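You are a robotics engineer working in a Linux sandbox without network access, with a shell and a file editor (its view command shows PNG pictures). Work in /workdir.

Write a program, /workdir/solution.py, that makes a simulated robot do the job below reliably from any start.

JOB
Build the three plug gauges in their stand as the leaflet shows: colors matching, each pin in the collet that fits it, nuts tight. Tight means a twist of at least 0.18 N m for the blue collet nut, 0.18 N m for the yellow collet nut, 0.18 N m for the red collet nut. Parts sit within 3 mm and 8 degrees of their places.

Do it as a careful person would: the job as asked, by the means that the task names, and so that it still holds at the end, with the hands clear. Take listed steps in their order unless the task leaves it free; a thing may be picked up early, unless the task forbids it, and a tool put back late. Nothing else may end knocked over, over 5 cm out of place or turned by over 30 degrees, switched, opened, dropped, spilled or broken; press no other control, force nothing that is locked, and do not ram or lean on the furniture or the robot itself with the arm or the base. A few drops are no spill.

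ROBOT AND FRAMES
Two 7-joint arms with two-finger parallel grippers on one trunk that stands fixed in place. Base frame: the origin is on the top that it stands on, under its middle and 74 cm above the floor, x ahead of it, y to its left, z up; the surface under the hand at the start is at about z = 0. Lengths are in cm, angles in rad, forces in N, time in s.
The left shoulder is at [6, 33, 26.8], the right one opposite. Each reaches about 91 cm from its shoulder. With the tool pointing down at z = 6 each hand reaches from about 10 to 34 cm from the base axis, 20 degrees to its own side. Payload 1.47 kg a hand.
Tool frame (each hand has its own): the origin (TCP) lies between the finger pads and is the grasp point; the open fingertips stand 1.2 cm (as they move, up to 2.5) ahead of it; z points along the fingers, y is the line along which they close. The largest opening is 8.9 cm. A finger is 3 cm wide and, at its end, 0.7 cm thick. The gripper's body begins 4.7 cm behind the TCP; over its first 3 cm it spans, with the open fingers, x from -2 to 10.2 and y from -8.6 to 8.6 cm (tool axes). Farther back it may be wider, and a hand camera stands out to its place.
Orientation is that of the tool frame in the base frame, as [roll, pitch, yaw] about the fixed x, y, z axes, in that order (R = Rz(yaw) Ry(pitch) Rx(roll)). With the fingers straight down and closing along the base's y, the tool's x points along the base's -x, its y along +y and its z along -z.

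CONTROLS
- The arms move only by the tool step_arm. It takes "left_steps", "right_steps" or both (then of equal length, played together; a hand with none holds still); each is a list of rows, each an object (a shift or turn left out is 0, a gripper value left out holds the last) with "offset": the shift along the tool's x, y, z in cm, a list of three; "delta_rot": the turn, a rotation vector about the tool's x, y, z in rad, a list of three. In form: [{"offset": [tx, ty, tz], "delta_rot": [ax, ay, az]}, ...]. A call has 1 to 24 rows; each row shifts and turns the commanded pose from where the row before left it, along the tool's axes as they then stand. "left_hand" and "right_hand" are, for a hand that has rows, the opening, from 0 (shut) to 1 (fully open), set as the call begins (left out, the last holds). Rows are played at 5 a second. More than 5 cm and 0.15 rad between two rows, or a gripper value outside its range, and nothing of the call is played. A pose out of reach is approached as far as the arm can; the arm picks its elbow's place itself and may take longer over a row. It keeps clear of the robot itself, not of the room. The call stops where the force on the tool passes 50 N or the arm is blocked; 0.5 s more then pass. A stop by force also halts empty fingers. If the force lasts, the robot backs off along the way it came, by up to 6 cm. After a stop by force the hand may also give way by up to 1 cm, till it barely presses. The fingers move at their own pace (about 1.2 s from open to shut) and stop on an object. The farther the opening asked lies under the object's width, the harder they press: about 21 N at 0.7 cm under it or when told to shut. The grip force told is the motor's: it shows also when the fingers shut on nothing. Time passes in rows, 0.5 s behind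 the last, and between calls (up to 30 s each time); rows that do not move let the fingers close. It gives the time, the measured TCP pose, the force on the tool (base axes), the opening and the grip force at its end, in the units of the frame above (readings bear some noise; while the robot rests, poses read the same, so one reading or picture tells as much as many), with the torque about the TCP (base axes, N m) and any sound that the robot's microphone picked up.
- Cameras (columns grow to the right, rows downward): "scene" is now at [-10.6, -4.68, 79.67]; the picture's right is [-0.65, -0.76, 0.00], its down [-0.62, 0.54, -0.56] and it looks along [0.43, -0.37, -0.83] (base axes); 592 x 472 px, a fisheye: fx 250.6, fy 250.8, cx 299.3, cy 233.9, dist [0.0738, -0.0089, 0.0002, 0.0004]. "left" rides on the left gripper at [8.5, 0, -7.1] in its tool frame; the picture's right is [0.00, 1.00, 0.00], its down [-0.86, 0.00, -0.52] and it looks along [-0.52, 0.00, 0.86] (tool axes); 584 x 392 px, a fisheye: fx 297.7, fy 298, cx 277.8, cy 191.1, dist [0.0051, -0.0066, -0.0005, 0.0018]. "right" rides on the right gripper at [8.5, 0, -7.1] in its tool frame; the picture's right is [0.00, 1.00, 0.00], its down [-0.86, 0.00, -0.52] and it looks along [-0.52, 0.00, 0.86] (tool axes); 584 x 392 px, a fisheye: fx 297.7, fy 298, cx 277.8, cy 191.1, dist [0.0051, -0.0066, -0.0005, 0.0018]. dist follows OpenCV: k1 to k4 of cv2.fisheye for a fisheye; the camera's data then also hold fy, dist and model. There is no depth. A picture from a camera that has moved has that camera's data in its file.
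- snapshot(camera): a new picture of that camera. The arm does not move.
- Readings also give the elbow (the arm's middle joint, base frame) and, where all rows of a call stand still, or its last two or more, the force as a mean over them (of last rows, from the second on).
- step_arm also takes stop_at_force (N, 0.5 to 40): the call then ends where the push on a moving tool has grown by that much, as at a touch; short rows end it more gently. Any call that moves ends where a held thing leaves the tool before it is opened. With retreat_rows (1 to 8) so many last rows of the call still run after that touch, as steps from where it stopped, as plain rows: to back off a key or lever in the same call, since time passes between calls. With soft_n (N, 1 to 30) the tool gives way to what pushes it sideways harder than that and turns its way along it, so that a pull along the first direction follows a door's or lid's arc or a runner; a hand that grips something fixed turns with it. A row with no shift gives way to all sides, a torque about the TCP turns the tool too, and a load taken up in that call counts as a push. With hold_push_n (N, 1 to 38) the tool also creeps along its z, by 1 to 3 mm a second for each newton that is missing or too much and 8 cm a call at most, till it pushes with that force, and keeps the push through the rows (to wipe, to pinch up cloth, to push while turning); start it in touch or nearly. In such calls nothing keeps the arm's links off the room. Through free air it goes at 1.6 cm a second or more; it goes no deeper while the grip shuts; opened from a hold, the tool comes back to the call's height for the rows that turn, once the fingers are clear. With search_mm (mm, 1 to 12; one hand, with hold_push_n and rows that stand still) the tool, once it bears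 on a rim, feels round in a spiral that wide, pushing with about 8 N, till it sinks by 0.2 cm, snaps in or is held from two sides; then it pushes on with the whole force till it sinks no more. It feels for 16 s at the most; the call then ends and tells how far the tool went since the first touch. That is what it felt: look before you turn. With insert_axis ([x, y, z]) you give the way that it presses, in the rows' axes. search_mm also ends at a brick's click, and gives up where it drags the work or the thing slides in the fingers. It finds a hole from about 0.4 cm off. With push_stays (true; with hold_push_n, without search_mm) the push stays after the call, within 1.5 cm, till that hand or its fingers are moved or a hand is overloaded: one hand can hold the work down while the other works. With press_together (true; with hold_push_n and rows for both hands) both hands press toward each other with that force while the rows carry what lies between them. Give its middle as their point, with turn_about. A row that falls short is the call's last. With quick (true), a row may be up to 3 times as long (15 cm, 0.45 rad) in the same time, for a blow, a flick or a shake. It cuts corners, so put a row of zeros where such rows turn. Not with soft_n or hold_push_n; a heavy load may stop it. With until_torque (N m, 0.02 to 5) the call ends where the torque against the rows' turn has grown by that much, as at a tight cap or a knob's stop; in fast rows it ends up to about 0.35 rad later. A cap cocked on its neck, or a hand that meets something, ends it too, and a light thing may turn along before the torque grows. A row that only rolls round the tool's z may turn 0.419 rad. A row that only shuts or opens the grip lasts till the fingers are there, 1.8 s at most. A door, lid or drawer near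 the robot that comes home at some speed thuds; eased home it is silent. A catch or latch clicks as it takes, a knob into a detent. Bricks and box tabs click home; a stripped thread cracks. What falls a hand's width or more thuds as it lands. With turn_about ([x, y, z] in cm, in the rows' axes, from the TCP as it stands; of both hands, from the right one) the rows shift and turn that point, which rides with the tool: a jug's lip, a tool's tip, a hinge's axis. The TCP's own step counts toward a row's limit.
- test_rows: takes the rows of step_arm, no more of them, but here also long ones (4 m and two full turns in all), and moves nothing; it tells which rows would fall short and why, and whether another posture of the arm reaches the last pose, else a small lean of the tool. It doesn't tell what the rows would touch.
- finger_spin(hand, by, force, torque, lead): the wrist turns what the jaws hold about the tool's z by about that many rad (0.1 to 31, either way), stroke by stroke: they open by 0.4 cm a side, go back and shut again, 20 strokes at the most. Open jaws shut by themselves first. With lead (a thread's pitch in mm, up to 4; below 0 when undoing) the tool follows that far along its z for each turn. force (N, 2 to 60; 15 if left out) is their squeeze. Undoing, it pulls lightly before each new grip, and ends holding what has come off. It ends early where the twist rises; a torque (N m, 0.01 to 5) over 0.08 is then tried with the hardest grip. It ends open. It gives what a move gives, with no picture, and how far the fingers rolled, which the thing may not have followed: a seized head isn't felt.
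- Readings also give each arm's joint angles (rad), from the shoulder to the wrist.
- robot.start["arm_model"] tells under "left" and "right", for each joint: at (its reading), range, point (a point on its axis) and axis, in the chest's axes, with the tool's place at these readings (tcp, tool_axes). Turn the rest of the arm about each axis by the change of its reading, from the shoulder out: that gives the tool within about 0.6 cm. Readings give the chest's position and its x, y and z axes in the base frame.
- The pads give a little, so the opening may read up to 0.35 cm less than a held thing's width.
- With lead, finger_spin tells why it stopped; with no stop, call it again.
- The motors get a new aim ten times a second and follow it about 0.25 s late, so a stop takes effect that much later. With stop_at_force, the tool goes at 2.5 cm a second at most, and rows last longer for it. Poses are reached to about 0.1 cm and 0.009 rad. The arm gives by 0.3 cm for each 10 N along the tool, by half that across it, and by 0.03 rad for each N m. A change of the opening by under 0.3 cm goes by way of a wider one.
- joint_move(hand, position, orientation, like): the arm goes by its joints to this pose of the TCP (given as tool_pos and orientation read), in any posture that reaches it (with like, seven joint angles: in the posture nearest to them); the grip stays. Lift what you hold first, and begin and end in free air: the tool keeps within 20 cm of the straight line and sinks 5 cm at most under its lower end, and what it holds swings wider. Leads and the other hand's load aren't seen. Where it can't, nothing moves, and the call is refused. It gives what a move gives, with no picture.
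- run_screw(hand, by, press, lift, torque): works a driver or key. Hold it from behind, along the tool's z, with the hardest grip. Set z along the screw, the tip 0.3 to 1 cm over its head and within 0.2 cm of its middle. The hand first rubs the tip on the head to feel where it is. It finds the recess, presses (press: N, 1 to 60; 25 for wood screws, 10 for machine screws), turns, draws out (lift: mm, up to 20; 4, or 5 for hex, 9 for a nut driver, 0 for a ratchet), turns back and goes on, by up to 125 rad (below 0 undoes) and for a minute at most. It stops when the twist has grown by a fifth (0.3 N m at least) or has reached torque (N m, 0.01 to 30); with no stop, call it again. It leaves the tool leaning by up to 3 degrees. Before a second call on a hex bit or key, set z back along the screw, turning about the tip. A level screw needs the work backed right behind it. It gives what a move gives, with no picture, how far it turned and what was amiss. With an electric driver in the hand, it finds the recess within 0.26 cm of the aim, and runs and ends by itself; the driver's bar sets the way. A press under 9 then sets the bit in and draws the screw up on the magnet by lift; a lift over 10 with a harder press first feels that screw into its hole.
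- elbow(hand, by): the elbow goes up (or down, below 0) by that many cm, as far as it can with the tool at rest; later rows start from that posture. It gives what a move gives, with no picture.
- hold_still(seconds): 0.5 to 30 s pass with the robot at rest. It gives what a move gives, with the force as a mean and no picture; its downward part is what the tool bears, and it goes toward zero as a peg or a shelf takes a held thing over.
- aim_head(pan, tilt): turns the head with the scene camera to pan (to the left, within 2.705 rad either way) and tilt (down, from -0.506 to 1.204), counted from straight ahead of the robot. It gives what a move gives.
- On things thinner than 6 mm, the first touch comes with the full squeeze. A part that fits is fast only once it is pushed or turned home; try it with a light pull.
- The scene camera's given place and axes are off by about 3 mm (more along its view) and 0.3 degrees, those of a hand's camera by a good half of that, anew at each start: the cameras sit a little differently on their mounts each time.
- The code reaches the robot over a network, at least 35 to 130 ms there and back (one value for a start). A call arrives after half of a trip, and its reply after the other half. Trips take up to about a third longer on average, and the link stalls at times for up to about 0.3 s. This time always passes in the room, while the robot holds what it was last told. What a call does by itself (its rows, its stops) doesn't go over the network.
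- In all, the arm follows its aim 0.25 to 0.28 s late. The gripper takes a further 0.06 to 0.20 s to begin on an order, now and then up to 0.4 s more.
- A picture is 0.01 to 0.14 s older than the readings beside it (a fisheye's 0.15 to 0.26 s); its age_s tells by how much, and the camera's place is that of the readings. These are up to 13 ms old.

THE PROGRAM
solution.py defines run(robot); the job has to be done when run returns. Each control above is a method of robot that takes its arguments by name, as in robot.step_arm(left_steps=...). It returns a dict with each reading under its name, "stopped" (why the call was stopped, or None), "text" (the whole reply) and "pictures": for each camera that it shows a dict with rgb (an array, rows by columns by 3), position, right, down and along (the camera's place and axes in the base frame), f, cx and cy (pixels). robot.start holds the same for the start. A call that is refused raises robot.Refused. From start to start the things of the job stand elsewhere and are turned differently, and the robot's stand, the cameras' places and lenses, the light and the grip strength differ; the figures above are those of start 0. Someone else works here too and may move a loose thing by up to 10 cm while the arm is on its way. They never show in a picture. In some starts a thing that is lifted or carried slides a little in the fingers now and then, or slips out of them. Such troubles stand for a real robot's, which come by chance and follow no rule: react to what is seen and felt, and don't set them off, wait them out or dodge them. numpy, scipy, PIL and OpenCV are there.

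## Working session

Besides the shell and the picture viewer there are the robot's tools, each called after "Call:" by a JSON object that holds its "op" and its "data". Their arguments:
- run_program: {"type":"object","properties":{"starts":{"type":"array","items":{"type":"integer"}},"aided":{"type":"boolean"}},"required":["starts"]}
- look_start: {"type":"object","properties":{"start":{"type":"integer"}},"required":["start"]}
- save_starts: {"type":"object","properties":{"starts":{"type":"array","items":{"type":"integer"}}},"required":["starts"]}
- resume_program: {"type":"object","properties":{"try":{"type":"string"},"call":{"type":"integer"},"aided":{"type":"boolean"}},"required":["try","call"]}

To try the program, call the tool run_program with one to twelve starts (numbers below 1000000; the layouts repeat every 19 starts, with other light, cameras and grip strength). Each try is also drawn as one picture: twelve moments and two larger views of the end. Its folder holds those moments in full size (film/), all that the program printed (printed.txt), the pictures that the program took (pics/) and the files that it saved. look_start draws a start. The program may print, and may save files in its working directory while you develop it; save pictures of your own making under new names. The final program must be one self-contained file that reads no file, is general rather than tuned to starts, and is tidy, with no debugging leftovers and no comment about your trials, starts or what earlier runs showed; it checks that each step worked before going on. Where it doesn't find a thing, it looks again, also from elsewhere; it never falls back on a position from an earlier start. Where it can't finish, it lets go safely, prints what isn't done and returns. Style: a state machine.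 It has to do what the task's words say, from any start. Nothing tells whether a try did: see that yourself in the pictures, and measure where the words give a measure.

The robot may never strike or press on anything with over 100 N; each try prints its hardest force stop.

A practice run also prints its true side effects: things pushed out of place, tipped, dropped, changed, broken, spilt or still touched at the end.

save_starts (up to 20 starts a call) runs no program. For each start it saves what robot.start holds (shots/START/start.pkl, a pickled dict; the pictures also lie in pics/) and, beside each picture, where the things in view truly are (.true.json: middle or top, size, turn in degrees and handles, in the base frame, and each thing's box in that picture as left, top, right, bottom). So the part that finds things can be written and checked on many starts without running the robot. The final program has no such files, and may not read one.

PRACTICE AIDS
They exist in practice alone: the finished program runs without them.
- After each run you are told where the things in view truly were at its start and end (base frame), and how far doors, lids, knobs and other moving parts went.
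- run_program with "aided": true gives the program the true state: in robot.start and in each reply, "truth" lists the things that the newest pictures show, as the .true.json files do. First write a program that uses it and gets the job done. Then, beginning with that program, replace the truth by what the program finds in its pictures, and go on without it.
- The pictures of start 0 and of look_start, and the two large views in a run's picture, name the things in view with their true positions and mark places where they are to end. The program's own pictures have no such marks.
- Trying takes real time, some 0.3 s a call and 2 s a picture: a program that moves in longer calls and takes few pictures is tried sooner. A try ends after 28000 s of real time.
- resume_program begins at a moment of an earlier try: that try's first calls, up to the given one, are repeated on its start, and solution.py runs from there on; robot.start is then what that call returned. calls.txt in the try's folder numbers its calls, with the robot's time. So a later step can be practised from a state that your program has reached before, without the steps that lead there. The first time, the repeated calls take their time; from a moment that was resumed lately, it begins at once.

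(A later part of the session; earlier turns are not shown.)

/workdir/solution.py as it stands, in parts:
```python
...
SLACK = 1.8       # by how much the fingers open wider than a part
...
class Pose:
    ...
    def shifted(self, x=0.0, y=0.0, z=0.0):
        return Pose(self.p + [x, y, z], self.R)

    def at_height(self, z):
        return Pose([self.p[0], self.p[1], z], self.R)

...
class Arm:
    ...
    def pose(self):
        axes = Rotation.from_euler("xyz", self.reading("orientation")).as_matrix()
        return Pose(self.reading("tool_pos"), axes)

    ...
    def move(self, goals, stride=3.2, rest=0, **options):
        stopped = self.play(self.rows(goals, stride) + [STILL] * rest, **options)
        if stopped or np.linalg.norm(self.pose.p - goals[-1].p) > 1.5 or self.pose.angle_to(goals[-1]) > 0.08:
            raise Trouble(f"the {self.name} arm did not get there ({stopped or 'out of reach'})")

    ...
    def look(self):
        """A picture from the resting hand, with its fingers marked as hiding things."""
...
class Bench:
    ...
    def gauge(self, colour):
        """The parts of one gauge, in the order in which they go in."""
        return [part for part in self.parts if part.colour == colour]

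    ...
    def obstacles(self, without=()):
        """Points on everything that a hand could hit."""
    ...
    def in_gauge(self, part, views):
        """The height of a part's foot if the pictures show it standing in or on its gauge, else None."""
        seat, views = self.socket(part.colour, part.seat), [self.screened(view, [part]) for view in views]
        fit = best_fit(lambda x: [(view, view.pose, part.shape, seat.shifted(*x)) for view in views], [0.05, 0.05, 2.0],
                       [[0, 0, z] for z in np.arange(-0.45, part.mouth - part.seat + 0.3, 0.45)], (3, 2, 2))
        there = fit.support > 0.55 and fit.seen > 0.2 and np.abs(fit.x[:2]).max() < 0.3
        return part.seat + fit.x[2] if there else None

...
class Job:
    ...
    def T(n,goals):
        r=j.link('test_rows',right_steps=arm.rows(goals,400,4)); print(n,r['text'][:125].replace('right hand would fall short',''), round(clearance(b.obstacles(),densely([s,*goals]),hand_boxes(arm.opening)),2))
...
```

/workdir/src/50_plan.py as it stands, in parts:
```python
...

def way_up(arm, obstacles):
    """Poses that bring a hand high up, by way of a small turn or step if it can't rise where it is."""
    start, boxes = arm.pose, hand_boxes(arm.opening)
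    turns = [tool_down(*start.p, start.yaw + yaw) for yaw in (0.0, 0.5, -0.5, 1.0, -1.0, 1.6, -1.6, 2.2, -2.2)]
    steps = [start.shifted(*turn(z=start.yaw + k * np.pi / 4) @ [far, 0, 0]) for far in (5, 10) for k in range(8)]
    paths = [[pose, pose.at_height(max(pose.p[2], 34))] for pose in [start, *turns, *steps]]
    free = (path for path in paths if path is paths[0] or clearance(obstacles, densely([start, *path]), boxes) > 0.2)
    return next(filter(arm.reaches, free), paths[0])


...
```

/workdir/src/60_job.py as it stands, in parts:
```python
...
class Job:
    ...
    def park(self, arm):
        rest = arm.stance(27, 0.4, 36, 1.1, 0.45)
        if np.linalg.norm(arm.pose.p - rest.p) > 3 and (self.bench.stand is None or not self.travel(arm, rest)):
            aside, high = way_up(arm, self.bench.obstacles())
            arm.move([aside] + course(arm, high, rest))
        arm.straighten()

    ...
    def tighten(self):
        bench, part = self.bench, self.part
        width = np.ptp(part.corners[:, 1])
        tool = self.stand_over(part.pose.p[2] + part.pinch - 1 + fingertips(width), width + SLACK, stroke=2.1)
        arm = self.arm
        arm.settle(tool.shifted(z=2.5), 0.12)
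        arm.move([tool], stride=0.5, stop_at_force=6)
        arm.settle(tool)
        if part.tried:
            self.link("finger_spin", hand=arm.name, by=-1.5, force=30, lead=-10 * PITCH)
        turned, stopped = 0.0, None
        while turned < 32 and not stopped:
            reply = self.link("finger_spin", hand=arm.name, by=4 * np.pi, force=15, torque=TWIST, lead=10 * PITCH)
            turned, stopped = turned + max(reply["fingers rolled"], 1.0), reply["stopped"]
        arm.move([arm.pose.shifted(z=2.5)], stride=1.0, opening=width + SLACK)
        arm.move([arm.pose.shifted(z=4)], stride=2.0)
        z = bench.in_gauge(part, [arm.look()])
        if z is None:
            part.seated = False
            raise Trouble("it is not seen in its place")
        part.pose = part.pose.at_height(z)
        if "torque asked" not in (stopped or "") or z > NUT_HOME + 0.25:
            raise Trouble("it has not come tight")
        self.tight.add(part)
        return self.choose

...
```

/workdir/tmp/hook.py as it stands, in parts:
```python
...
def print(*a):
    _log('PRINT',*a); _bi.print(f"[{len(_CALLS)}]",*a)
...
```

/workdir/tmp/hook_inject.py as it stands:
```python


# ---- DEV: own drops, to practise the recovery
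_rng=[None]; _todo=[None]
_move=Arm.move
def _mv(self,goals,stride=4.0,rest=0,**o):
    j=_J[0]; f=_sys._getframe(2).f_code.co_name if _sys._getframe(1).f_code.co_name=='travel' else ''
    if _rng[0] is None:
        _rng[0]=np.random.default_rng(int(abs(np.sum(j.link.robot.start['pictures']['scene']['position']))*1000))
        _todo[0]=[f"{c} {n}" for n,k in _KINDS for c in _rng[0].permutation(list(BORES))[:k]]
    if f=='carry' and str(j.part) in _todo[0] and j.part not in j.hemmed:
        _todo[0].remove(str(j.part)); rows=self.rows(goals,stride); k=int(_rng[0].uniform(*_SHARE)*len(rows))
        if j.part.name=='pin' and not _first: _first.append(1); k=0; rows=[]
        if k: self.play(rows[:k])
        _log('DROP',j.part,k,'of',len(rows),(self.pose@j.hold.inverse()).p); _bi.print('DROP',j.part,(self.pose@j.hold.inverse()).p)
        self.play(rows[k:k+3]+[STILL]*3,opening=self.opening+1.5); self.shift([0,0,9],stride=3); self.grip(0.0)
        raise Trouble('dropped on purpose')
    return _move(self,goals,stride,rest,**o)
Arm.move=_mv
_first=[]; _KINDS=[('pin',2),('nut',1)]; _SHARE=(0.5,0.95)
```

Call:
{"op": "resume_program", "data": {"try": "032_start166", "call": 565, "aided": true}}

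```text
start 166: the program ran to its end; ended at 941 s after 27 calls; force stops 0; side effects: none; picture: runs/033_start166/film.png
truly, at the start (base frame, cm): blue gauge handle middle [27.3, 16.7, 4.1], turned -55.0 degrees; blue collet middle [19.2, 37.4, 1.5], turned -135.0 degrees; thin gauge pin middle [26.5, -25.2, 3.7], turned -83.0 degrees; yellow gauge handle middle [8.6, 10.4, 4.1], turned 112.0 degrees; yellow collet middle [36.8, 32.6, 1.5], turned -73.0 degrees; medium gauge pin middle [25.4, -16.3, 3.7], turned -83.0 degrees; red gauge handle middle [34.4, 18.1, 4.1], turned 100.0 degrees; red collet middle [22.2, 50.8, 1.5], turned 130.0 degrees; thick gauge pin middle [26.0, -20.8, 3.7], turned -83.0 degrees; blue collet nut middle [21.8, 10.2, 1.2], turned 134.0 degrees; yellow collet nut middle [28.2, 7.0, 1.2], turned 31.0 degrees; red collet nut middle [14.9, -24.1, 1.2], turned 163.0 degrees; leaflet middle [48.6, 5.7, 13.3], turned -90.0 degrees; mug middle [52.5, 55.0, 4.8], turned 50.0 degrees; pin block middle [26.0, -20.8, 1.3], turned -83.0 degrees; calculator middle [51.5, -32.0, 1.0], turned -104.0 degrees
truly, at the end (base frame, cm): blue gauge handle middle [16.5, 18.0, 5.3], turned 147.0 degrees; thin gauge pin middle [16.4, 18.0, 10.4], turned 160.0 degrees; yellow gauge handle middle [16.5, 10.0, 5.3], turned 90.0 degrees; yellow collet middle [16.5, 10.1, 8.9], turned 150.0 degrees; medium gauge pin middle [16.5, 10.1, 10.4], turned 165.0 degrees; red gauge handle middle [16.5, 2.0, 5.3], turned 30.0 degrees; red collet middle [16.6, 2.0, 8.9], turned 136.0 degrees; thick gauge pin middle [16.6, 2.0, 10.4], turned 120.0 degrees; blue collet nut middle [16.5, 18.0, 9.5], turned 144.0 degrees; yellow collet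 nut middle [28.2, 7.0, 1.2], turned 31.0 degrees; red collet nut middle [14.9, -24.1, 1.2], turned 163.0 degrees; mug middle [52.5, 55.0, 4.8], turned 50.0 degrees; pin block middle [26.0, -20.8, 1.3], turned -83.0 degrees; calculator middle [51.5, -32.0, 1.0], turned -104.0 degrees
[0] [16.47 18.01 11.65] -0.4255894682820438 4.66 [-0.852, -0.538, 2.11, 1.965, 0.567, 0.963, -1.738] [-2.03, -17.22, 50.57] [-5.28, 34.15, 54.47]
[1] up 2 : row 1 (row 1: the arm would meet the other arm; short by 1.8 cm and 0.0 rad; no clear posture re 0.75
[2] up 8 : row 1 (row 1: the arm would meet the other arm; short by 7.8 cm and 0.0 rad; no clear posture re 0.75
[3] up 23 : row 1 (row 1: the arm would meet the other arm; short by 22.8 cm and 0.0 rad; another posture of 0.75
[4] yaw 0.5 every row is in reach 0.74
[5] yaw -0.5 : row 2, 3 (row 2: the arm would meet the other arm; short by 7.2 cm and 0.0 rad; another posture  0.74
[6] yaw 1 every row is in reach 0.73
[7] yaw -1 every row is in reach 0.67
[8] yaw 1.6 : row 2, 3 (row 2: the arm would meet the other arm; short by 1.5 cm and 0.0 rad; another posture  0.72
[9] yaw -1.6 : row 2, 3 (row 2: the arm would meet the other arm; short by 1.8 cm and 0.0 rad; another posture  0.67
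[10] yaw 2.2 : row 1, 2, 3 (row 1: joint 3, 7 at its end (1 is at the shoulder); short by 0.1 cm and 0.489 rad; 0.72
[11] yaw -2.2 every row is in reach 0.68
[12] step 0 every row is in reach 0.33
[13] step 2 : row 1, 2, 3 (row 1: the arm would meet the other arm; short by 0.5 cm and 0.0 rad; another postu 0.0
[14] step 4 : row 1, 2, 3 (row 1: the arm would meet the other arm; short by 4.5 cm and 0.0 rad; no clear post 0.0
[15] step 6 : row 2, 3 (row 2: the arm would meet the other arm; short by 1.5 cm and 0.0 rad; another posture  0.0
[25] [ 30.93 -43.51  36.14]
```

```bash
cd /workdir && python3 - <<'E'
def sub(f,a,b,n=1):
    s=open(f).read(); assert s.count(a)==n,(f,a,s.count(a)); open(f,'w').write(s.replace(a,b))
sub('src/50_plan.py','''def way_up(arm, obstacles):
    """Poses that bring a hand high up, by way of a small turn or step if it can't rise where it is."""''','''def way_up(arm, obstacles, z):
    """Poses that bring a hand up to a height, by way of a turn or a step if it can't rise where it is."""''')
sub('src/50_plan.py','pose.at_height(max(pose.p[2], 34))] for pose in [start, *turns','pose.at_height(max(pose.p[2], z))] for pose in [start, *turns')
sub('src/60_job.py','way_up(arm, self.bench.obstacles())','way_up(arm, self.bench.obstacles(), 34)')
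sub('src/60_job.py','''        arm.move([arm.pose.shifted(z=2.5)], stride=1.0, opening=width + SLACK)
        arm.move([arm.pose.shifted(z=4)], stride=2.0)
''','''        arm.move(way_up(arm, bench.obstacles(), arm.pose.p[2] + 6.5), stride=1.0, opening=width + SLACK)
''')
s=open('tmp/hook_166.py').read()
open('tmp/hook_166b.py','w').write(s[:s.index("    def T(n")]+'''    part=j.part=b.gauge('blue')[3]; part.pose=part.pose.at_height(8.85)
    arm.move(way_up(arm, b.obstacles(), arm.pose.p[2] + 6.5), stride=1.0, opening=3.14 + SLACK)
    print(arm.pose.p,arm.pose.yaw,b.in_gauge(part,[arm.look()]))
    j.park(arm); print(arm.pose.p)
''')
E
cat src/*.py tmp/hook.py tmp/hook_166b.py > solution.py; python3 -c "import ast;ast.parse(open('solution.py').read())"; awk 'length>120' src/*.py; sed -n '/^def way_up/,/^def route/p' src/50_plan.py
```

```text
def way_up(arm, obstacles, z):
    """Poses that bring a hand up to a height, by way of a turn or a step if it can't rise where it is."""
    start, boxes = arm.pose, hand_boxes(arm.opening)
    turns = [tool_down(*start.p, start.yaw + yaw) for yaw in (0.0, 0.5, -0.5, 1.0, -1.0, 1.6, -1.6, 2.2, -2.2)]
    steps = [start.shifted(*turn(z=start.yaw + k * np.pi / 4) @ [far, 0, 0]) for far in (5, 10) for k in range(8)]
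    paths = [[pose, pose.at_height(max(pose.p[2], z))] for pose in [start, *turns, *steps]]
    free = (path for path in paths if path is paths[0] or clearance(obstacles, densely([start, *path]), boxes) > 0.2)
    return next(filter(arm.reaches, free), paths[0])


def route(arm, goal, boxes, obstacles, laden, then=()):
```

Call:
{"op": "resume_program", "data": {"try": "032_start166", "call": 565, "aided": true}}

```text
start 166: the program ran to its end; ended at 941 s after 12 calls; force stops 0; side effects: none; picture: runs/034_start166/film.png
truly, at the start (base frame, cm): blue gauge handle middle [27.3, 16.7, 4.1], turned -55.0 degrees; blue collet middle [19.2, 37.4, 1.5], turned -135.0 degrees; thin gauge pin middle [26.5, -25.2, 3.7], turned -83.0 degrees; yellow gauge handle middle [8.6, 10.4, 4.1], turned 112.0 degrees; yellow collet middle [36.8, 32.6, 1.5], turned -73.0 degrees; medium gauge pin middle [25.4, -16.3, 3.7], turned -83.0 degrees; red gauge handle middle [34.4, 18.1, 4.1], turned 100.0 degrees; red collet middle [22.2, 50.8, 1.5], turned 130.0 degrees; thick gauge pin middle [26.0, -20.8, 3.7], turned -83.0 degrees; blue collet nut middle [21.8, 10.2, 1.2], turned 134.0 degrees; yellow collet nut middle [28.2, 7.0, 1.2], turned 31.0 degrees; red collet nut middle [14.9, -24.1, 1.2], turned 163.0 degrees; leaflet middle [48.6, 5.7, 13.3], turned -90.0 degrees; mug middle [52.5, 55.0, 4.8], turned 50.0 degrees; pin block middle [26.0, -20.8, 1.3], turned -83.0 degrees; calculator middle [51.5, -32.0, 1.0], turned -104.0 degrees
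truly, at the end (base frame, cm): blue gauge handle middle [16.5, 18.0, 5.3], turned 147.0 degrees; thin gauge pin middle [16.4, 18.0, 10.4], turned 160.0 degrees; yellow gauge handle middle [16.5, 10.0, 5.3], turned 90.0 degrees; yellow collet middle [16.5, 10.1, 8.9], turned 150.0 degrees; medium gauge pin middle [16.5, 10.1, 10.4], turned 165.0 degrees; red gauge handle middle [16.5, 2.0, 5.3], turned 30.0 degrees; red collet middle [16.6, 2.0, 8.9], turned 136.0 degrees; thick gauge pin middle [16.6, 2.0, 10.4], turned 120.0 degrees; blue collet nut middle [16.5, 18.0, 9.5], turned 144.0 degrees; yellow collet nut middle [28.2, 7.0, 1.2], turned 31.0 degrees; red collet nut middle [14.9, -24.1, 1.2], turned 163.0 degrees; mug middle [52.5, 55.0, 4.8], turned 50.0 degrees; pin block middle [26.0, -20.8, 1.3], turned -83.0 degrees; calculator middle [51.5, -32.0, 1.0], turned -104.0 degrees
[0] [16.47 18.01 11.65] -0.4255894682820438 4.66 [-0.852, -0.538, 2.11, 1.965, 0.567, 0.963, -1.738] [-2.03, -17.22, 50.57] [-5.28, 34.15, 54.47]
[6] [16.48 17.98 18.24] 0.06958946828204389 8.611697106646737
[10] [ 30.82 -43.25  35.92]
```

```bash
cd /workdir && cat tmp/build.sh && tmp/build.sh final && cp solution.py old/final_d.py && wc solution.py && diff old/final_c.py solution.py; python3 -c "import ast;ast.parse(open('/workdir/solution.py').read())"
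```

```text
#!/bin/sh
cd /workdir
if [ "$1" = final ]; then cat src/*.py > solution.py; elif [ "$1" = inject ]; then cat src/*.py tmp/hook.py tmp/hook_inject.py > solution.py; else cat src/*.py tmp/hook.py > solution.py; fi
python3 -c "import ast;ast.parse(open('solution.py').read())" && wc -l solution.py; python3 -m pyflakes solution.py 2>/dev/null | head
2014 solution.py
  2014  12333 103762 solution.py
1443,1444c1443,1444
< def way_up(arm, obstacles):
<     """Poses that bring a hand high up, by way of a small turn or step if it can't rise where it is."""
---
> def way_up(arm, obstacles, z):
>     """Poses that bring a hand up to a height, by way of a turn or a step if it can't rise where it is."""
1446,1447c1446,1448
<     steps = [start.shifted(*turn(z=yaw) @ [5, 0, 0]) for yaw in np.linspace(0, 2 * np.pi, 8, endpoint=False)]
<     paths = [[pose, pose.at_height(max(pose.p[2], 34))] for pose in [start, tool_down(*start.p, start.yaw), *steps]]
---
>     turns = [tool_down(*start.p, start.yaw + yaw) for yaw in (0.0, 0.5, -0.5, 1.0, -1.0, 1.6, -1.6, 2.2, -2.2)]
>     steps = [start.shifted(*turn(z=start.yaw + k * np.pi / 4) @ [far, 0, 0]) for far in (5, 10) for k in range(8)]
>     paths = [[pose, pose.at_height(max(pose.p[2], z))] for pose in [start, *turns, *steps]]
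1526c1527
<             aside, high = way_up(arm, self.bench.obstacles())
---
>             aside, high = way_up(arm, self.bench.obstacles(), 34)
1954,1955c1955
<         arm.move([arm.pose.shifted(z=2.5)], stride=1.0, opening=width + SLACK)
<         arm.move([arm.pose.shifted(z=4)], stride=2.0)
---
>         arm.move(way_up(arm, bench.obstacles(), arm.pose.p[2] + 6.5), stride=1.0, opening=width + SLACK)
```

Call:
{"op": "run_program", "data": {"starts": [176,177,178,179,180,181,182,183,184,185]}}

```text
start 176: the program ran to its end; ended at 945 s after 515 calls; force stops 0; side effects: none; picture: runs/035_start176/film.png
truly, at the start (base frame, cm): blue gauge handle middle [27.0, 3.4, 4.1], turned -29.0 degrees; blue collet middle [35.0, -24.9, 1.5], turned 82.0 degrees; thin gauge pin middle [30.1, -48.4, 3.7], turned -83.0 degrees; yellow gauge handle middle [21.1, -0.8, 4.1], turned 100.0 degrees; yellow collet middle [28.1, 21.9, 1.5], turned 51.0 degrees; medium gauge pin middle [29.0, -39.4, 3.7], turned -83.0 degrees; red gauge handle middle [19.5, 19.5, 4.1], turned 175.0 degrees; red collet middle [38.0, -19.1, 1.5], turned 84.0 degrees; thick gauge pin middle [29.5, -43.9, 3.7], turned -83.0 degrees; blue collet nut middle [17.7, -16.7, 1.2], turned 112.0 degrees; yellow collet nut middle [32.4, -31.9, 1.2], turned -65.0 degrees; red collet nut middle [34.3, -14.0, 1.2], turned 157.0 degrees; leaflet middle [56.1, -23.2, 13.3], turned -92.0 degrees; mug middle [62.5, 30.0, 4.8], turned 50.0 degrees; pin block middle [29.5, -43.9, 1.3], turned -83.0 degrees
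truly, at the end (base frame, cm): blue gauge handle middle [26.5, -7.0, 5.3], turned -30.0 degrees; blue collet middle [26.4, -7.0, 8.8], turned 89.0 degrees; thin gauge pin middle [26.4, -7.0, 10.4], turned -14.0 degrees; yellow gauge handle middle [26.5, -15.0, 5.3], turned 30.0 degrees; yellow collet middle [26.5, -15.0, 8.8], turned 52.0 degrees; medium gauge pin middle [26.5, -15.0, 10.4], turned -13.0 degrees; red gauge handle middle [26.5, -23.0, 5.3], turned -150.0 degrees; red collet middle [26.5, -23.0, 8.8], turned -30.0 degrees; thick gauge pin middle [26.4, -23.0, 10.4], turned -90.0 degrees; blue collet nut middle [26.5, -7.0, 9.5], turned -46.0 degrees; yellow collet nut middle [26.5, -15.0, 9.5], turned 38.0 degrees; red collet nut middle [26.5, -23.0, 9.5], turned -171.0 degrees; pin block middle [29.5, -43.9, 1.3], turned -83.0 degrees; leaflet middle [56.1, -23.2, 13.3], turned -92.0 degrees
All three gauges are built and their nuts are tight.

start 177: the program ran to its end; ended at 924 s after 505 calls; force stops 0; side effects: none; picture: runs/035_start177/film.png
truly, at the start (base frame, cm): blue gauge handle middle [34.8, -5.9, 4.1], turned -14.0 degrees; blue collet middle [36.1, -10.5, 1.5], turned -174.0 degrees; thin gauge pin middle [28.8, -41.3, 3.7], turned -86.0 degrees; yellow gauge handle middle [29.4, -7.5, 4.1], turned 134.0 degrees; yellow collet middle [28.7, 25.5, 1.5], turned 137.0 degrees; medium gauge pin middle [28.2, -32.3, 3.7], turned -86.0 degrees; red gauge handle middle [39.7, 5.9, 4.1], turned -133.0 degrees; red collet middle [31.7, 7.2, 1.5], turned 69.0 degrees; thick gauge pin middle [28.5, -36.8, 3.7], turned -86.0 degrees; blue collet nut middle [28.1, -50.7, 1.2], turned -144.0 degrees;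 yellow collet nut middle [38.4, -23.6, 1.2], turned 108.0 degrees; red collet nut middle [40.3, -31.1, 1.2], turned 25.0 degrees; leaflet middle [54.5, -2.3, 13.3], turned -86.0 degrees; pin block middle [28.5, -36.8, 1.3], turned -86.0 degrees; calculator middle [56.5, -47.0, 1.0], turned -104.0 degrees; mug middle [57.5, 40.0, 4.8], turned 50.0 degrees
truly, at the end (base frame, cm): blue gauge handle middle [21.5, 3.0, 5.3], turned -30.0 degrees; blue collet middle [21.6, 3.0, 8.8], turned 179.0 degrees; thin gauge pin middle [21.6, 3.0, 10.4], turned 15.0 degrees; yellow gauge handle middle [21.5, -5.0, 5.3], turned -150.0 degrees; yellow collet middle [21.5, -5.0, 8.8], turned 142.0 degrees; medium gauge pin middle [21.5, -5.0, 10.4], turned 165.0 degrees; red gauge handle middle [21.5, -13.0, 5.3], turned -90.0 degrees; red collet middle [21.5, -13.0, 8.8], turned 60.0 degrees; thick gauge pin middle [21.5, -13.0, 10.4], turned -95.0 degrees; blue collet nut middle [21.5, 3.0, 9.5], turned -112.0 degrees; yellow collet nut middle [21.5, -5.0, 9.5], turned -3.0 degrees; red collet nut middle [21.5, -13.0, 9.5], turned 103.0 degrees; pin block middle [28.5, -36.8, 1.3], turned -86.0 degrees; mug middle [57.5, 40.0, 4.8], turned 50.0 degrees; calculator middle [56.5, -47.0, 1.0], turned -104.0 degrees
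All three gauges are built and their nuts are tight.

start 178: the program ran to its end; ended at 2230 s after 1622 calls; force stops 0; side effects: none; picture: runs/035_start178/film.png
truly, at the start (base frame, cm): blue gauge handle middle [19.6, 26.5, 4.1], turned -155.0 degrees; blue collet middle [20.3, 4.3, 1.5], turned -145.0 degrees; thin gauge pin middle [43.3, -23.3, 3.7], turned -79.0 degrees; yellow gauge handle middle [16.3, -0.3, 4.1], turned -14.0 degrees; yellow collet middle [35.7, 12.6, 1.5], turned 50.0 degrees; medium gauge pin middle [41.5, -14.4, 3.7], turned -79.0 degrees; red gauge handle middle [27.9, 26.3, 4.1], turned -144.0 degrees; red collet middle [43.9, 4.9, 1.5], turned 10.0 degrees; thick gauge pin middle [42.4, -18.9, 3.7], turned -79.0 degrees; blue collet nut middle [31.9, -24.7, 1.2], turned 124.0 degrees; yellow collet nut middle [13.2, -7.1, 1.2], turned 22.0 degrees; red collet nut middle [42.5, -5.6, 1.2], turned 57.0 degrees; leaflet middle [59.8, 2.1, 13.3], turned -90.0 degrees; pin block middle [42.4, -18.9, 1.3], turned -79.0 degrees; mug middle [62.5, 40.0, 4.8], turned 50.0 degrees
truly, at the end (base frame, cm): blue gauge handle middle [15.1, 29.6, 1.2], turned -10.0 degrees; blue collet middle [20.3, 4.3, 1.5], turned -145.0 degrees; thin gauge pin middle [43.2, -23.2, 3.7], turned -79.0 degrees; yellow gauge handle middle [26.5, -5.0, 5.3], turned -30.0 degrees; medium gauge pin middle [26.5, -4.9, 10.4], turned 165.0 degrees; red gauge handle middle [26.5, -13.0, 5.3], turned -91.0 degrees; thick gauge pin middle [26.5, -13.0, 10.4], turned -14.0 degrees; blue collet nut middle [31.9, -24.7, 1.2], turned 124.0 degrees; yellow collet nut middle [26.5, -5.0, 9.5], turned 73.0 degrees; red collet nut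 middle [26.5, -13.0, 9.5], turned -46.0 degrees; pin block middle [42.4, -18.7, 1.3], turned -79.0 degrees; mug middle [62.5, 40.0, 4.8], turned 50.0 degrees
carry (blue handle): the right arm did not get there (stopped in row 7 (right hand): the held thing left the tool; the commanded pose is now the measured one)
make_room (blue handle): no arm can take it
make_room (blue handle): no arm can take it
make_room (blue handle): no arm can take it
make_room (blue handle): no arm can take it
make_room (blue handle): no arm can take it
make_room (blue handle): no arm can take it
make_room (blue handle): no arm can take it
make_room (blue handle): no arm can take it
make_room (blue handle): no arm can take it
make_room (blue handle): no arm can take it
make_room (blue handle): no arm can take it
make_room (blue handle): no arm can take it
make_room (blue handle): no arm can take it
make_room (blue handle): no arm can take it
Not done: the blue handle is not in its place; the blue collet is not in its place; the blue pin is not in its place; the blue nut is not in its place

start 179: the program ran to its end; ended at 1007 s after 583 calls; force stops 0; side effects: none; picture: runs/035_start179/film.png
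truly, at the start (base frame, cm): blue gauge handle middle [29.8, 1.3, 4.1], turned 20.0 degrees; blue collet middle [23.8, 15.8, 1.5], turned 136.0 degrees; thin gauge pin middle [30.7, -39.1, 3.7], turned -115.0 degrees; yellow gauge handle middle [32.2, 8.1, 4.1], turned -173.0 degrees; yellow collet middle [21.7, 10.0, 1.5], turned 35.0 degrees; medium gauge pin middle [34.4, -30.9, 3.7], turned -115.0 degrees; red gauge handle middle [9.5, 15.3, 4.1], turned -149.0 degrees; red collet middle [31.3, -10.9, 1.5], turned 127.0 degrees; thick gauge pin middle [32.5, -35.0, 3.7], turned -115.0 degrees; blue collet nut middle [37.0, -11.1, 1.2], turned 38.0 degrees; yellow collet nut middle [32.6, -19.0, 1.2], turned 138.0 degrees; red collet nut middle [16.7, -38.6, 1.2], turned -112.0 degrees; leaflet middle [53.7, -14.2, 13.3], turned -87.0 degrees; pin block middle [32.5, -35.0, 1.3], turned -115.0 degrees; mug middle [57.5, 35.0, 4.8], turned 50.0 degrees
truly, at the end (base frame, cm): blue gauge handle middle [21.5, -2.0, 5.3], turned 150.0 degrees; blue collet middle [21.5, -2.0, 8.8], turned -78.0 degrees; thin gauge pin middle [21.5, -2.0, 10.4], turned 12.0 degrees; yellow gauge handle middle [21.5, -10.0, 5.3], turned 90.0 degrees; yellow collet middle [21.5, -10.1, 8.8], turned -152.0 degrees; medium gauge pin middle [21.5, -10.1, 10.4], turned 0.0 degrees; red gauge handle middle [21.5, -18.0, 5.3], turned -32.0 degrees; red collet middle [21.5, -18.0, 8.8], turned 122.0 degrees; thick gauge pin middle [21.5, -18.0, 10.4], turned -122.0 degrees; blue collet nut middle [21.5, -2.0, 9.5], turned -85.0 degrees; yellow collet nut middle [21.5, -10.0, 9.5], turned 160.0 degrees; red collet nut middle [21.5, -18.0, 9.5], turned -105.0 degrees; pin block middle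 [32.6, -34.9, 1.3], turned -114.0 degrees; mug middle [57.5, 35.0, 4.8], turned 50.0 degrees; calculator middle [56.5, -52.0, 1.0], turned -104.0 degrees
All three gauges are built and their nuts are tight.

start 180: the program ran to its end; ended at 971 s after 546 calls; force stops 0; side effects: none; picture: runs/035_start180/film.png
truly, at the start (base frame, cm): blue gauge handle middle [32.5, 17.4, 4.1], turned -13.0 degrees; blue collet middle [19.5, 18.9, 1.5], turned -153.0 degrees; thin gauge pin middle [25.5, -36.1, 3.7], turned -96.0 degrees; yellow gauge handle middle [40.4, -4.1, 4.1], turned -89.0 degrees; yellow collet middle [6.0, 22.4, 1.5], turned -31.0 degrees; medium gauge pin middle [26.4, -27.1, 3.7], turned -96.0 degrees; red gauge handle middle [22.0, 27.0, 4.1], turned -29.0 degrees; red collet middle [30.6, 9.8, 1.5], turned -60.0 degrees; thick gauge pin middle [25.9, -31.6, 3.7], turned -96.0 degrees; blue collet nut middle [39.4, -37.0, 1.2], turned -54.0 degrees; yellow collet nut middle [38.5, -14.8, 1.2], turned 60.0 degrees; red collet nut middle [16.5, -21.2, 1.2], turned -15.0 degrees; leaflet middle [54.5, -6.2, 13.3], turned -89.0 degrees; pin block middle [25.9, -31.6, 1.3], turned -96.0 degrees; calculator middle [56.5, -42.0, 1.0], turned -104.0 degrees
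truly, at the end (base frame, cm): blue gauge handle middle [21.5, 8.0, 5.3], turned -31.0 degrees; blue collet middle [21.5, 8.0, 8.8], turned -151.0 degrees; thin gauge pin middle [21.6, 8.0, 10.4], turned 13.0 degrees; yellow gauge handle middle [21.5, 0.0, 5.3], turned -30.0 degrees; medium gauge pin middle [21.5, 0.0, 10.4], turned 166.0 degrees; red gauge handle middle [21.5, -8.0, 5.3], turned 30.0 degrees; thick gauge pin middle [21.5, -8.0, 10.4], turned 106.0 degrees; blue collet nut middle [21.5, 8.0, 9.5], turned -143.0 degrees; yellow collet nut middle [21.5, 0.0, 9.5], turned -62.0 degrees; red collet nut middle [21.5, -8.0, 9.5], turned 46.0 degrees; pin block middle [25.9, -31.8, 1.3], turned -97.0 degrees; mug middle [57.5, 45.0, 4.8], turned 50.0 degrees; calculator middle [56.5, -42.0, 1.0], turned -104.0 degrees
All three gauges are built and their nuts are tight.

start 181: the program ran to its end; ended at 1014 s after 630 calls; force stops 0; side effects: none; picture: runs/035_start181/film.png
truly, at the start (base frame, cm): blue gauge handle middle [30.4, 23.9, 4.1], turned -26.0 degrees; blue collet middle [34.9, 6.0, 1.5], turned -93.0 degrees; thin gauge pin middle [29.0, -34.2, 3.7], turned -115.0 degrees; yellow gauge handle middle [14.6, 12.7, 4.1], turned -57.0 degrees; yellow collet middle [14.3, 17.5, 1.5], turned 38.0 degrees; medium gauge pin middle [32.8, -26.0, 3.7], turned -115.0 degrees; red gauge handle middle [28.9, 13.8, 4.1], turned 107.0 degrees; red collet middle [38.4, 26.2, 1.5], turned 125.0 degrees; thick gauge pin middle [30.9, -30.1, 3.7], turned -115.0 degrees; blue collet nut middle [40.2, -23.5, 1.2], turned 53.0 degrees; yellow collet nut middle [36.4, -12.9, 1.2], turned -20.0 degrees; red collet nut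 middle [25.6, -47.7, 1.2], turned 91.0 degrees; mug middle [62.5, 40.0, 4.8], turned 50.0 degrees; leaflet middle [60.3, 0.8, 13.3], turned -91.0 degrees; pin block middle [30.9, -30.1, 1.3], turned -115.0 degrees
truly, at the end (base frame, cm): blue gauge handle middle [26.5, 3.0, 5.3], turned 150.0 degrees; blue collet middle [26.5, 3.0, 8.8], turned -90.0 degrees; thin gauge pin middle [26.5, 3.0, 10.4], turned 15.0 degrees; yellow gauge handle middle [26.5, -5.0, 5.3], turned -32.0 degrees; yellow collet middle [26.5, -5.0, 8.8], turned 28.0 degrees; medium gauge pin middle [26.5, -5.0, 10.4], turned -167.0 degrees; red gauge handle middle [26.5, -13.0, 5.3], turned 149.0 degrees; red collet middle [26.5, -13.0, 8.8], turned 119.0 degrees; thick gauge pin middle [26.5, -13.1, 10.4], turned -121.0 degrees; blue collet nut middle [26.5, 3.0, 9.5], turned 70.0 degrees; yellow collet nut middle [26.5, -5.0, 9.5], turned 5.0 degrees; red collet nut middle [26.5, -13.0, 9.5], turned 114.0 degrees; pin block middle [30.8, -30.1, 1.3], turned -115.0 degrees; mug middle [62.5, 40.0, 4.8], turned 50.0 degrees
All three gauges are built and their nuts are tight.

start 182: the program ran to its end; ended at 933 s after 523 calls; force stops 0; side effects: none; picture: runs/035_start182/film.png
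truly, at the start (base frame, cm): blue gauge handle middle [34.9, 43.6, 4.1], turned 96.0 degrees; blue collet middle [44.2, 18.7, 1.5], turned 100.0 degrees; thin gauge pin middle [27.1, -24.6, 3.7], turned -101.0 degrees; yellow gauge handle middle [38.2, 4.5, 4.1], turned -144.0 degrees; yellow collet middle [13.4, 7.7, 1.5], turned -79.0 degrees; medium gauge pin middle [28.8, -15.8, 3.7], turned -101.0 degrees; red gauge handle middle [15.4, 13.1, 4.1], turned 167.0 degrees; red collet middle [13.0, 42.9, 1.5], turned 10.0 degrees; thick gauge pin middle [27.9, -20.2, 3.7], turned -101.0 degrees; blue collet nut middle [34.9, -36.3, 1.2], turned -146.0 degrees; yellow collet nut middle [34.0, -4.7, 1.2], turned -112.0 degrees; red collet nut middle [36.1, 11.1, 1.2], turned -72.0 degrees; pin block middle [27.9, -20.2, 1.3], turned -101.0 degrees; leaflet middle [59.5, 14.2, 13.3], turned -85.0 degrees
truly, at the end (base frame, cm): blue gauge handle middle [26.5, 13.0, 5.3], turned 91.0 degrees; blue collet middle [26.5, 13.0, 8.8], turned -104.0 degrees; thin gauge pin middle [26.5, 13.0, 10.4], turned -164.0 degrees; yellow gauge handle middle [26.5, 5.0, 5.3], turned 149.0 degrees; yellow collet middle [26.5, 5.0, 8.8], turned -67.0 degrees; medium gauge pin middle [26.6, 5.0, 10.4], turned 13.0 degrees; red gauge handle middle [26.5, -3.0, 5.3], turned -91.0 degrees; red collet middle [26.5, -3.0, 8.8], turned 148.0 degrees; thick gauge pin middle [26.6, -3.0, 10.4], turned -78.0 degrees; blue collet nut middle [26.5, 13.0, 9.5], turned -30.0 degrees; yellow collet nut middle [26.5, 5.0, 9.5], turned 4.0 degrees; red collet nut middle [26.5, -3.0, 9.5], turned 39.0 degrees; pin block middle [27.9, -20.2, 1.3], turned -101.0 degrees; mug middle [62.5, 50.0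, 4.8], turned 50.0 degrees
All three gauges are built and their nuts are tight.

start 183: the program ran to its end; ended at 957 s after 548 calls; force stops 0; side effects: none; picture: runs/035_start183/film.png
truly, at the start (base frame, cm): blue gauge handle middle [22.2, 31.7, 4.1], turned -166.0 degrees; blue collet middle [15.1, 16.2, 1.5], turned -15.0 degrees; thin gauge pin middle [37.5, -23.5, 3.7], turned -119.0 degrees; yellow gauge handle middle [38.7, 10.3, 4.1], turned -57.0 degrees; yellow collet middle [27.6, 26.8, 1.5], turned 61.0 degrees; medium gauge pin middle [41.8, -15.6, 3.7], turned -119.0 degrees; red gauge handle middle [37.9, -0.1, 4.1], turned 27.0 degrees; red collet middle [31.6, 10.5, 1.5], turned -111.0 degrees; thick gauge pin middle [39.7, -19.5, 3.7], turned -119.0 degrees; blue collet nut middle [36.5, -40.7, 1.2], turned -123.0 degrees; yellow collet nut middle [36.7, -5.9, 1.2], turned -35.0 degrees; red collet nut middle [25.3, -35.2, 1.2], turned -94.0 degrees; pin block middle [39.7, -19.5, 1.3], turned -119.0 degrees; leaflet middle [59.9, 5.7, 13.3], turned -88.0 degrees; calculator middle [61.5, -47.0, 1.0], turned -104.0 degrees
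truly, at the end (base frame, cm): blue gauge handle middle [26.5, 3.0, 5.3], turned -150.0 degrees; blue collet middle [26.5, 3.0, 8.8], turned -15.0 degrees; thin gauge pin middle [26.5, 3.0, 10.4], turned 12.0 degrees; yellow gauge handle middle [26.5, -5.0, 5.3], turned -91.0 degrees; yellow collet middle [26.5, -5.0, 8.8], turned 60.0 degrees; medium gauge pin middle [26.5, -5.0, 10.4], turned -173.0 degrees; red gauge handle middle [26.5, -13.0, 5.3], turned 149.0 degrees; red collet middle [26.6, -13.0, 8.8], turned 29.0 degrees; thick gauge pin middle [26.6, -13.0, 10.4], turned -120.0 degrees; blue collet nut middle [26.5, 3.0, 9.5], turned -8.0 degrees; yellow collet nut middle [26.5, -5.0, 9.5], turned 73.0 degrees; red collet nut middle [26.5, -13.0, 9.5], turned -141.0 degrees; pin block middle [39.6, -19.6, 1.3], turned -119.0 degrees; mug middle [62.5, 40.0, 4.8], turned 50.0 degrees
All three gauges are built and their nuts are tight.

start 184: the program ran to its end; ended at 1068 s after 589 calls; force stops 0; side effects: none; picture: runs/035_start184/film.png
truly, at the start (base frame, cm): blue gauge handle middle [36.4, 0.7, 4.1], turned -159.0 degrees; blue collet middle [13.7, 25.6, 1.5], turned -145.0 degrees; thin gauge pin middle [33.2, -29.2, 3.7], turned -108.0 degrees; yellow gauge handle middle [42.7, 41.7, 4.1], turned -92.0 degrees; yellow collet middle [41.3, 32.6, 1.5], turned -9.0 degrees; medium gauge pin middle [35.9, -20.6, 3.7], turned -108.0 degrees; red gauge handle middle [31.7, 33.5, 4.1], turned -140.0 degrees; red collet middle [45.4, 16.5, 1.5], turned 59.0 degrees; thick gauge pin middle [34.5, -24.9, 3.7], turned -108.0 degrees; blue collet nut middle [39.1, 9.3, 1.2], turned -167.0 degrees; yellow collet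 nut middle [7.0, -10.1, 1.2], turned -27.0 degrees; red collet nut middle [16.6, -23.7, 1.2], turned -11.0 degrees; leaflet middle [59.9, 4.3, 13.3], turned -85.0 degrees; mug middle [62.5, 50.0, 4.8], turned 50.0 degrees; pin block middle [34.5, -24.9, 1.3], turned -108.0 degrees
truly, at the end (base frame, cm): blue gauge handle middle [26.5, 13.0, 5.3], turned -150.0 degrees; thin gauge pin middle [26.6, 13.0, 10.4], turned 16.0 degrees; yellow gauge handle middle [26.5, 5.0, 5.3], turned -31.0 degrees; medium gauge pin middle [26.5, 5.1, 10.4], turned 15.0 degrees; red gauge handle middle [26.5, -3.0, 5.3], turned -91.0 degrees; thick gauge pin middle [26.5, -3.0, 10.4], turned 74.0 degrees; blue collet nut middle [26.5, 13.0, 9.5], turned 98.0 degrees; yellow collet nut middle [26.5, 5.0, 9.5], turned -126.0 degrees; red collet nut middle [26.5, -3.0, 9.5], turned 156.0 degrees; pin block middle [34.5, -24.8, 1.3], turned -108.0 degrees; mug middle [62.5, 50.0, 4.8], turned 50.0 degrees
All three gauges are built and their nuts are tight.

start 185: the program ran to its end; ended at 977 s after 549 calls; force stops 0; side effects: none; picture: runs/035_start185/film.png
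truly, at the start (base frame, cm): blue gauge handle middle [27.3, 16.7, 4.1], turned -55.0 degrees; blue collet middle [19.2, 37.4, 1.5], turned -135.0 degrees; thin gauge pin middle [26.5, -25.2, 3.7], turned -83.0 degrees; yellow gauge handle middle [8.6, 10.4, 4.1], turned 112.0 degrees; yellow collet middle [36.8, 32.6, 1.5], turned -73.0 degrees; medium gauge pin middle [25.4, -16.3, 3.7], turned -83.0 degrees; red gauge handle middle [34.4, 18.1, 4.1], turned 100.0 degrees; red collet middle [22.2, 50.8, 1.5], turned 130.0 degrees; thick gauge pin middle [26.0, -20.8, 3.7], turned -83.0 degrees; blue collet nut middle [21.8, 10.2, 1.2], turned 134.0 degrees; yellow collet nut middle [28.2, 7.0, 1.2], turned 31.0 degrees; red collet nut middle [14.9, -24.1, 1.2], turned 163.0 degrees; mug middle [52.5, 55.0, 4.8], turned 50.0 degrees; leaflet middle [48.6, 5.7, 13.3], turned -90.0 degrees
truly, at the end (base frame, cm): blue gauge handle middle [16.5, 18.0, 5.3], turned -31.0 degrees; thin gauge pin middle [16.5, 18.0, 10.4], turned 164.0 degrees; yellow gauge handle middle [16.5, 10.0, 5.3], turned 90.0 degrees; medium gauge pin middle [16.6, 10.0, 10.4], turned -16.0 degrees; red gauge handle middle [16.5, 2.0, 5.3], turned 28.0 degrees; thick gauge pin middle [16.5, 2.0, 10.4], turned 88.0 degrees; blue collet nut middle [16.5, 18.0, 9.5], turned 141.0 degrees; yellow collet nut middle [16.5, 10.0, 9.5], turned 140.0 degrees; red collet nut middle [16.5, 2.0, 9.5], turned 54.0 degrees; mug middle [52.5, 55.0, 4.8], turned 50.0 degrees; pin block middle [26.0, -20.8, 1.3], turned -83.0 degrees; calculator middle [51.5, -32.0, 1.0], turned -104.0 degrees
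All three gauges are built and their nuts are tight.
```

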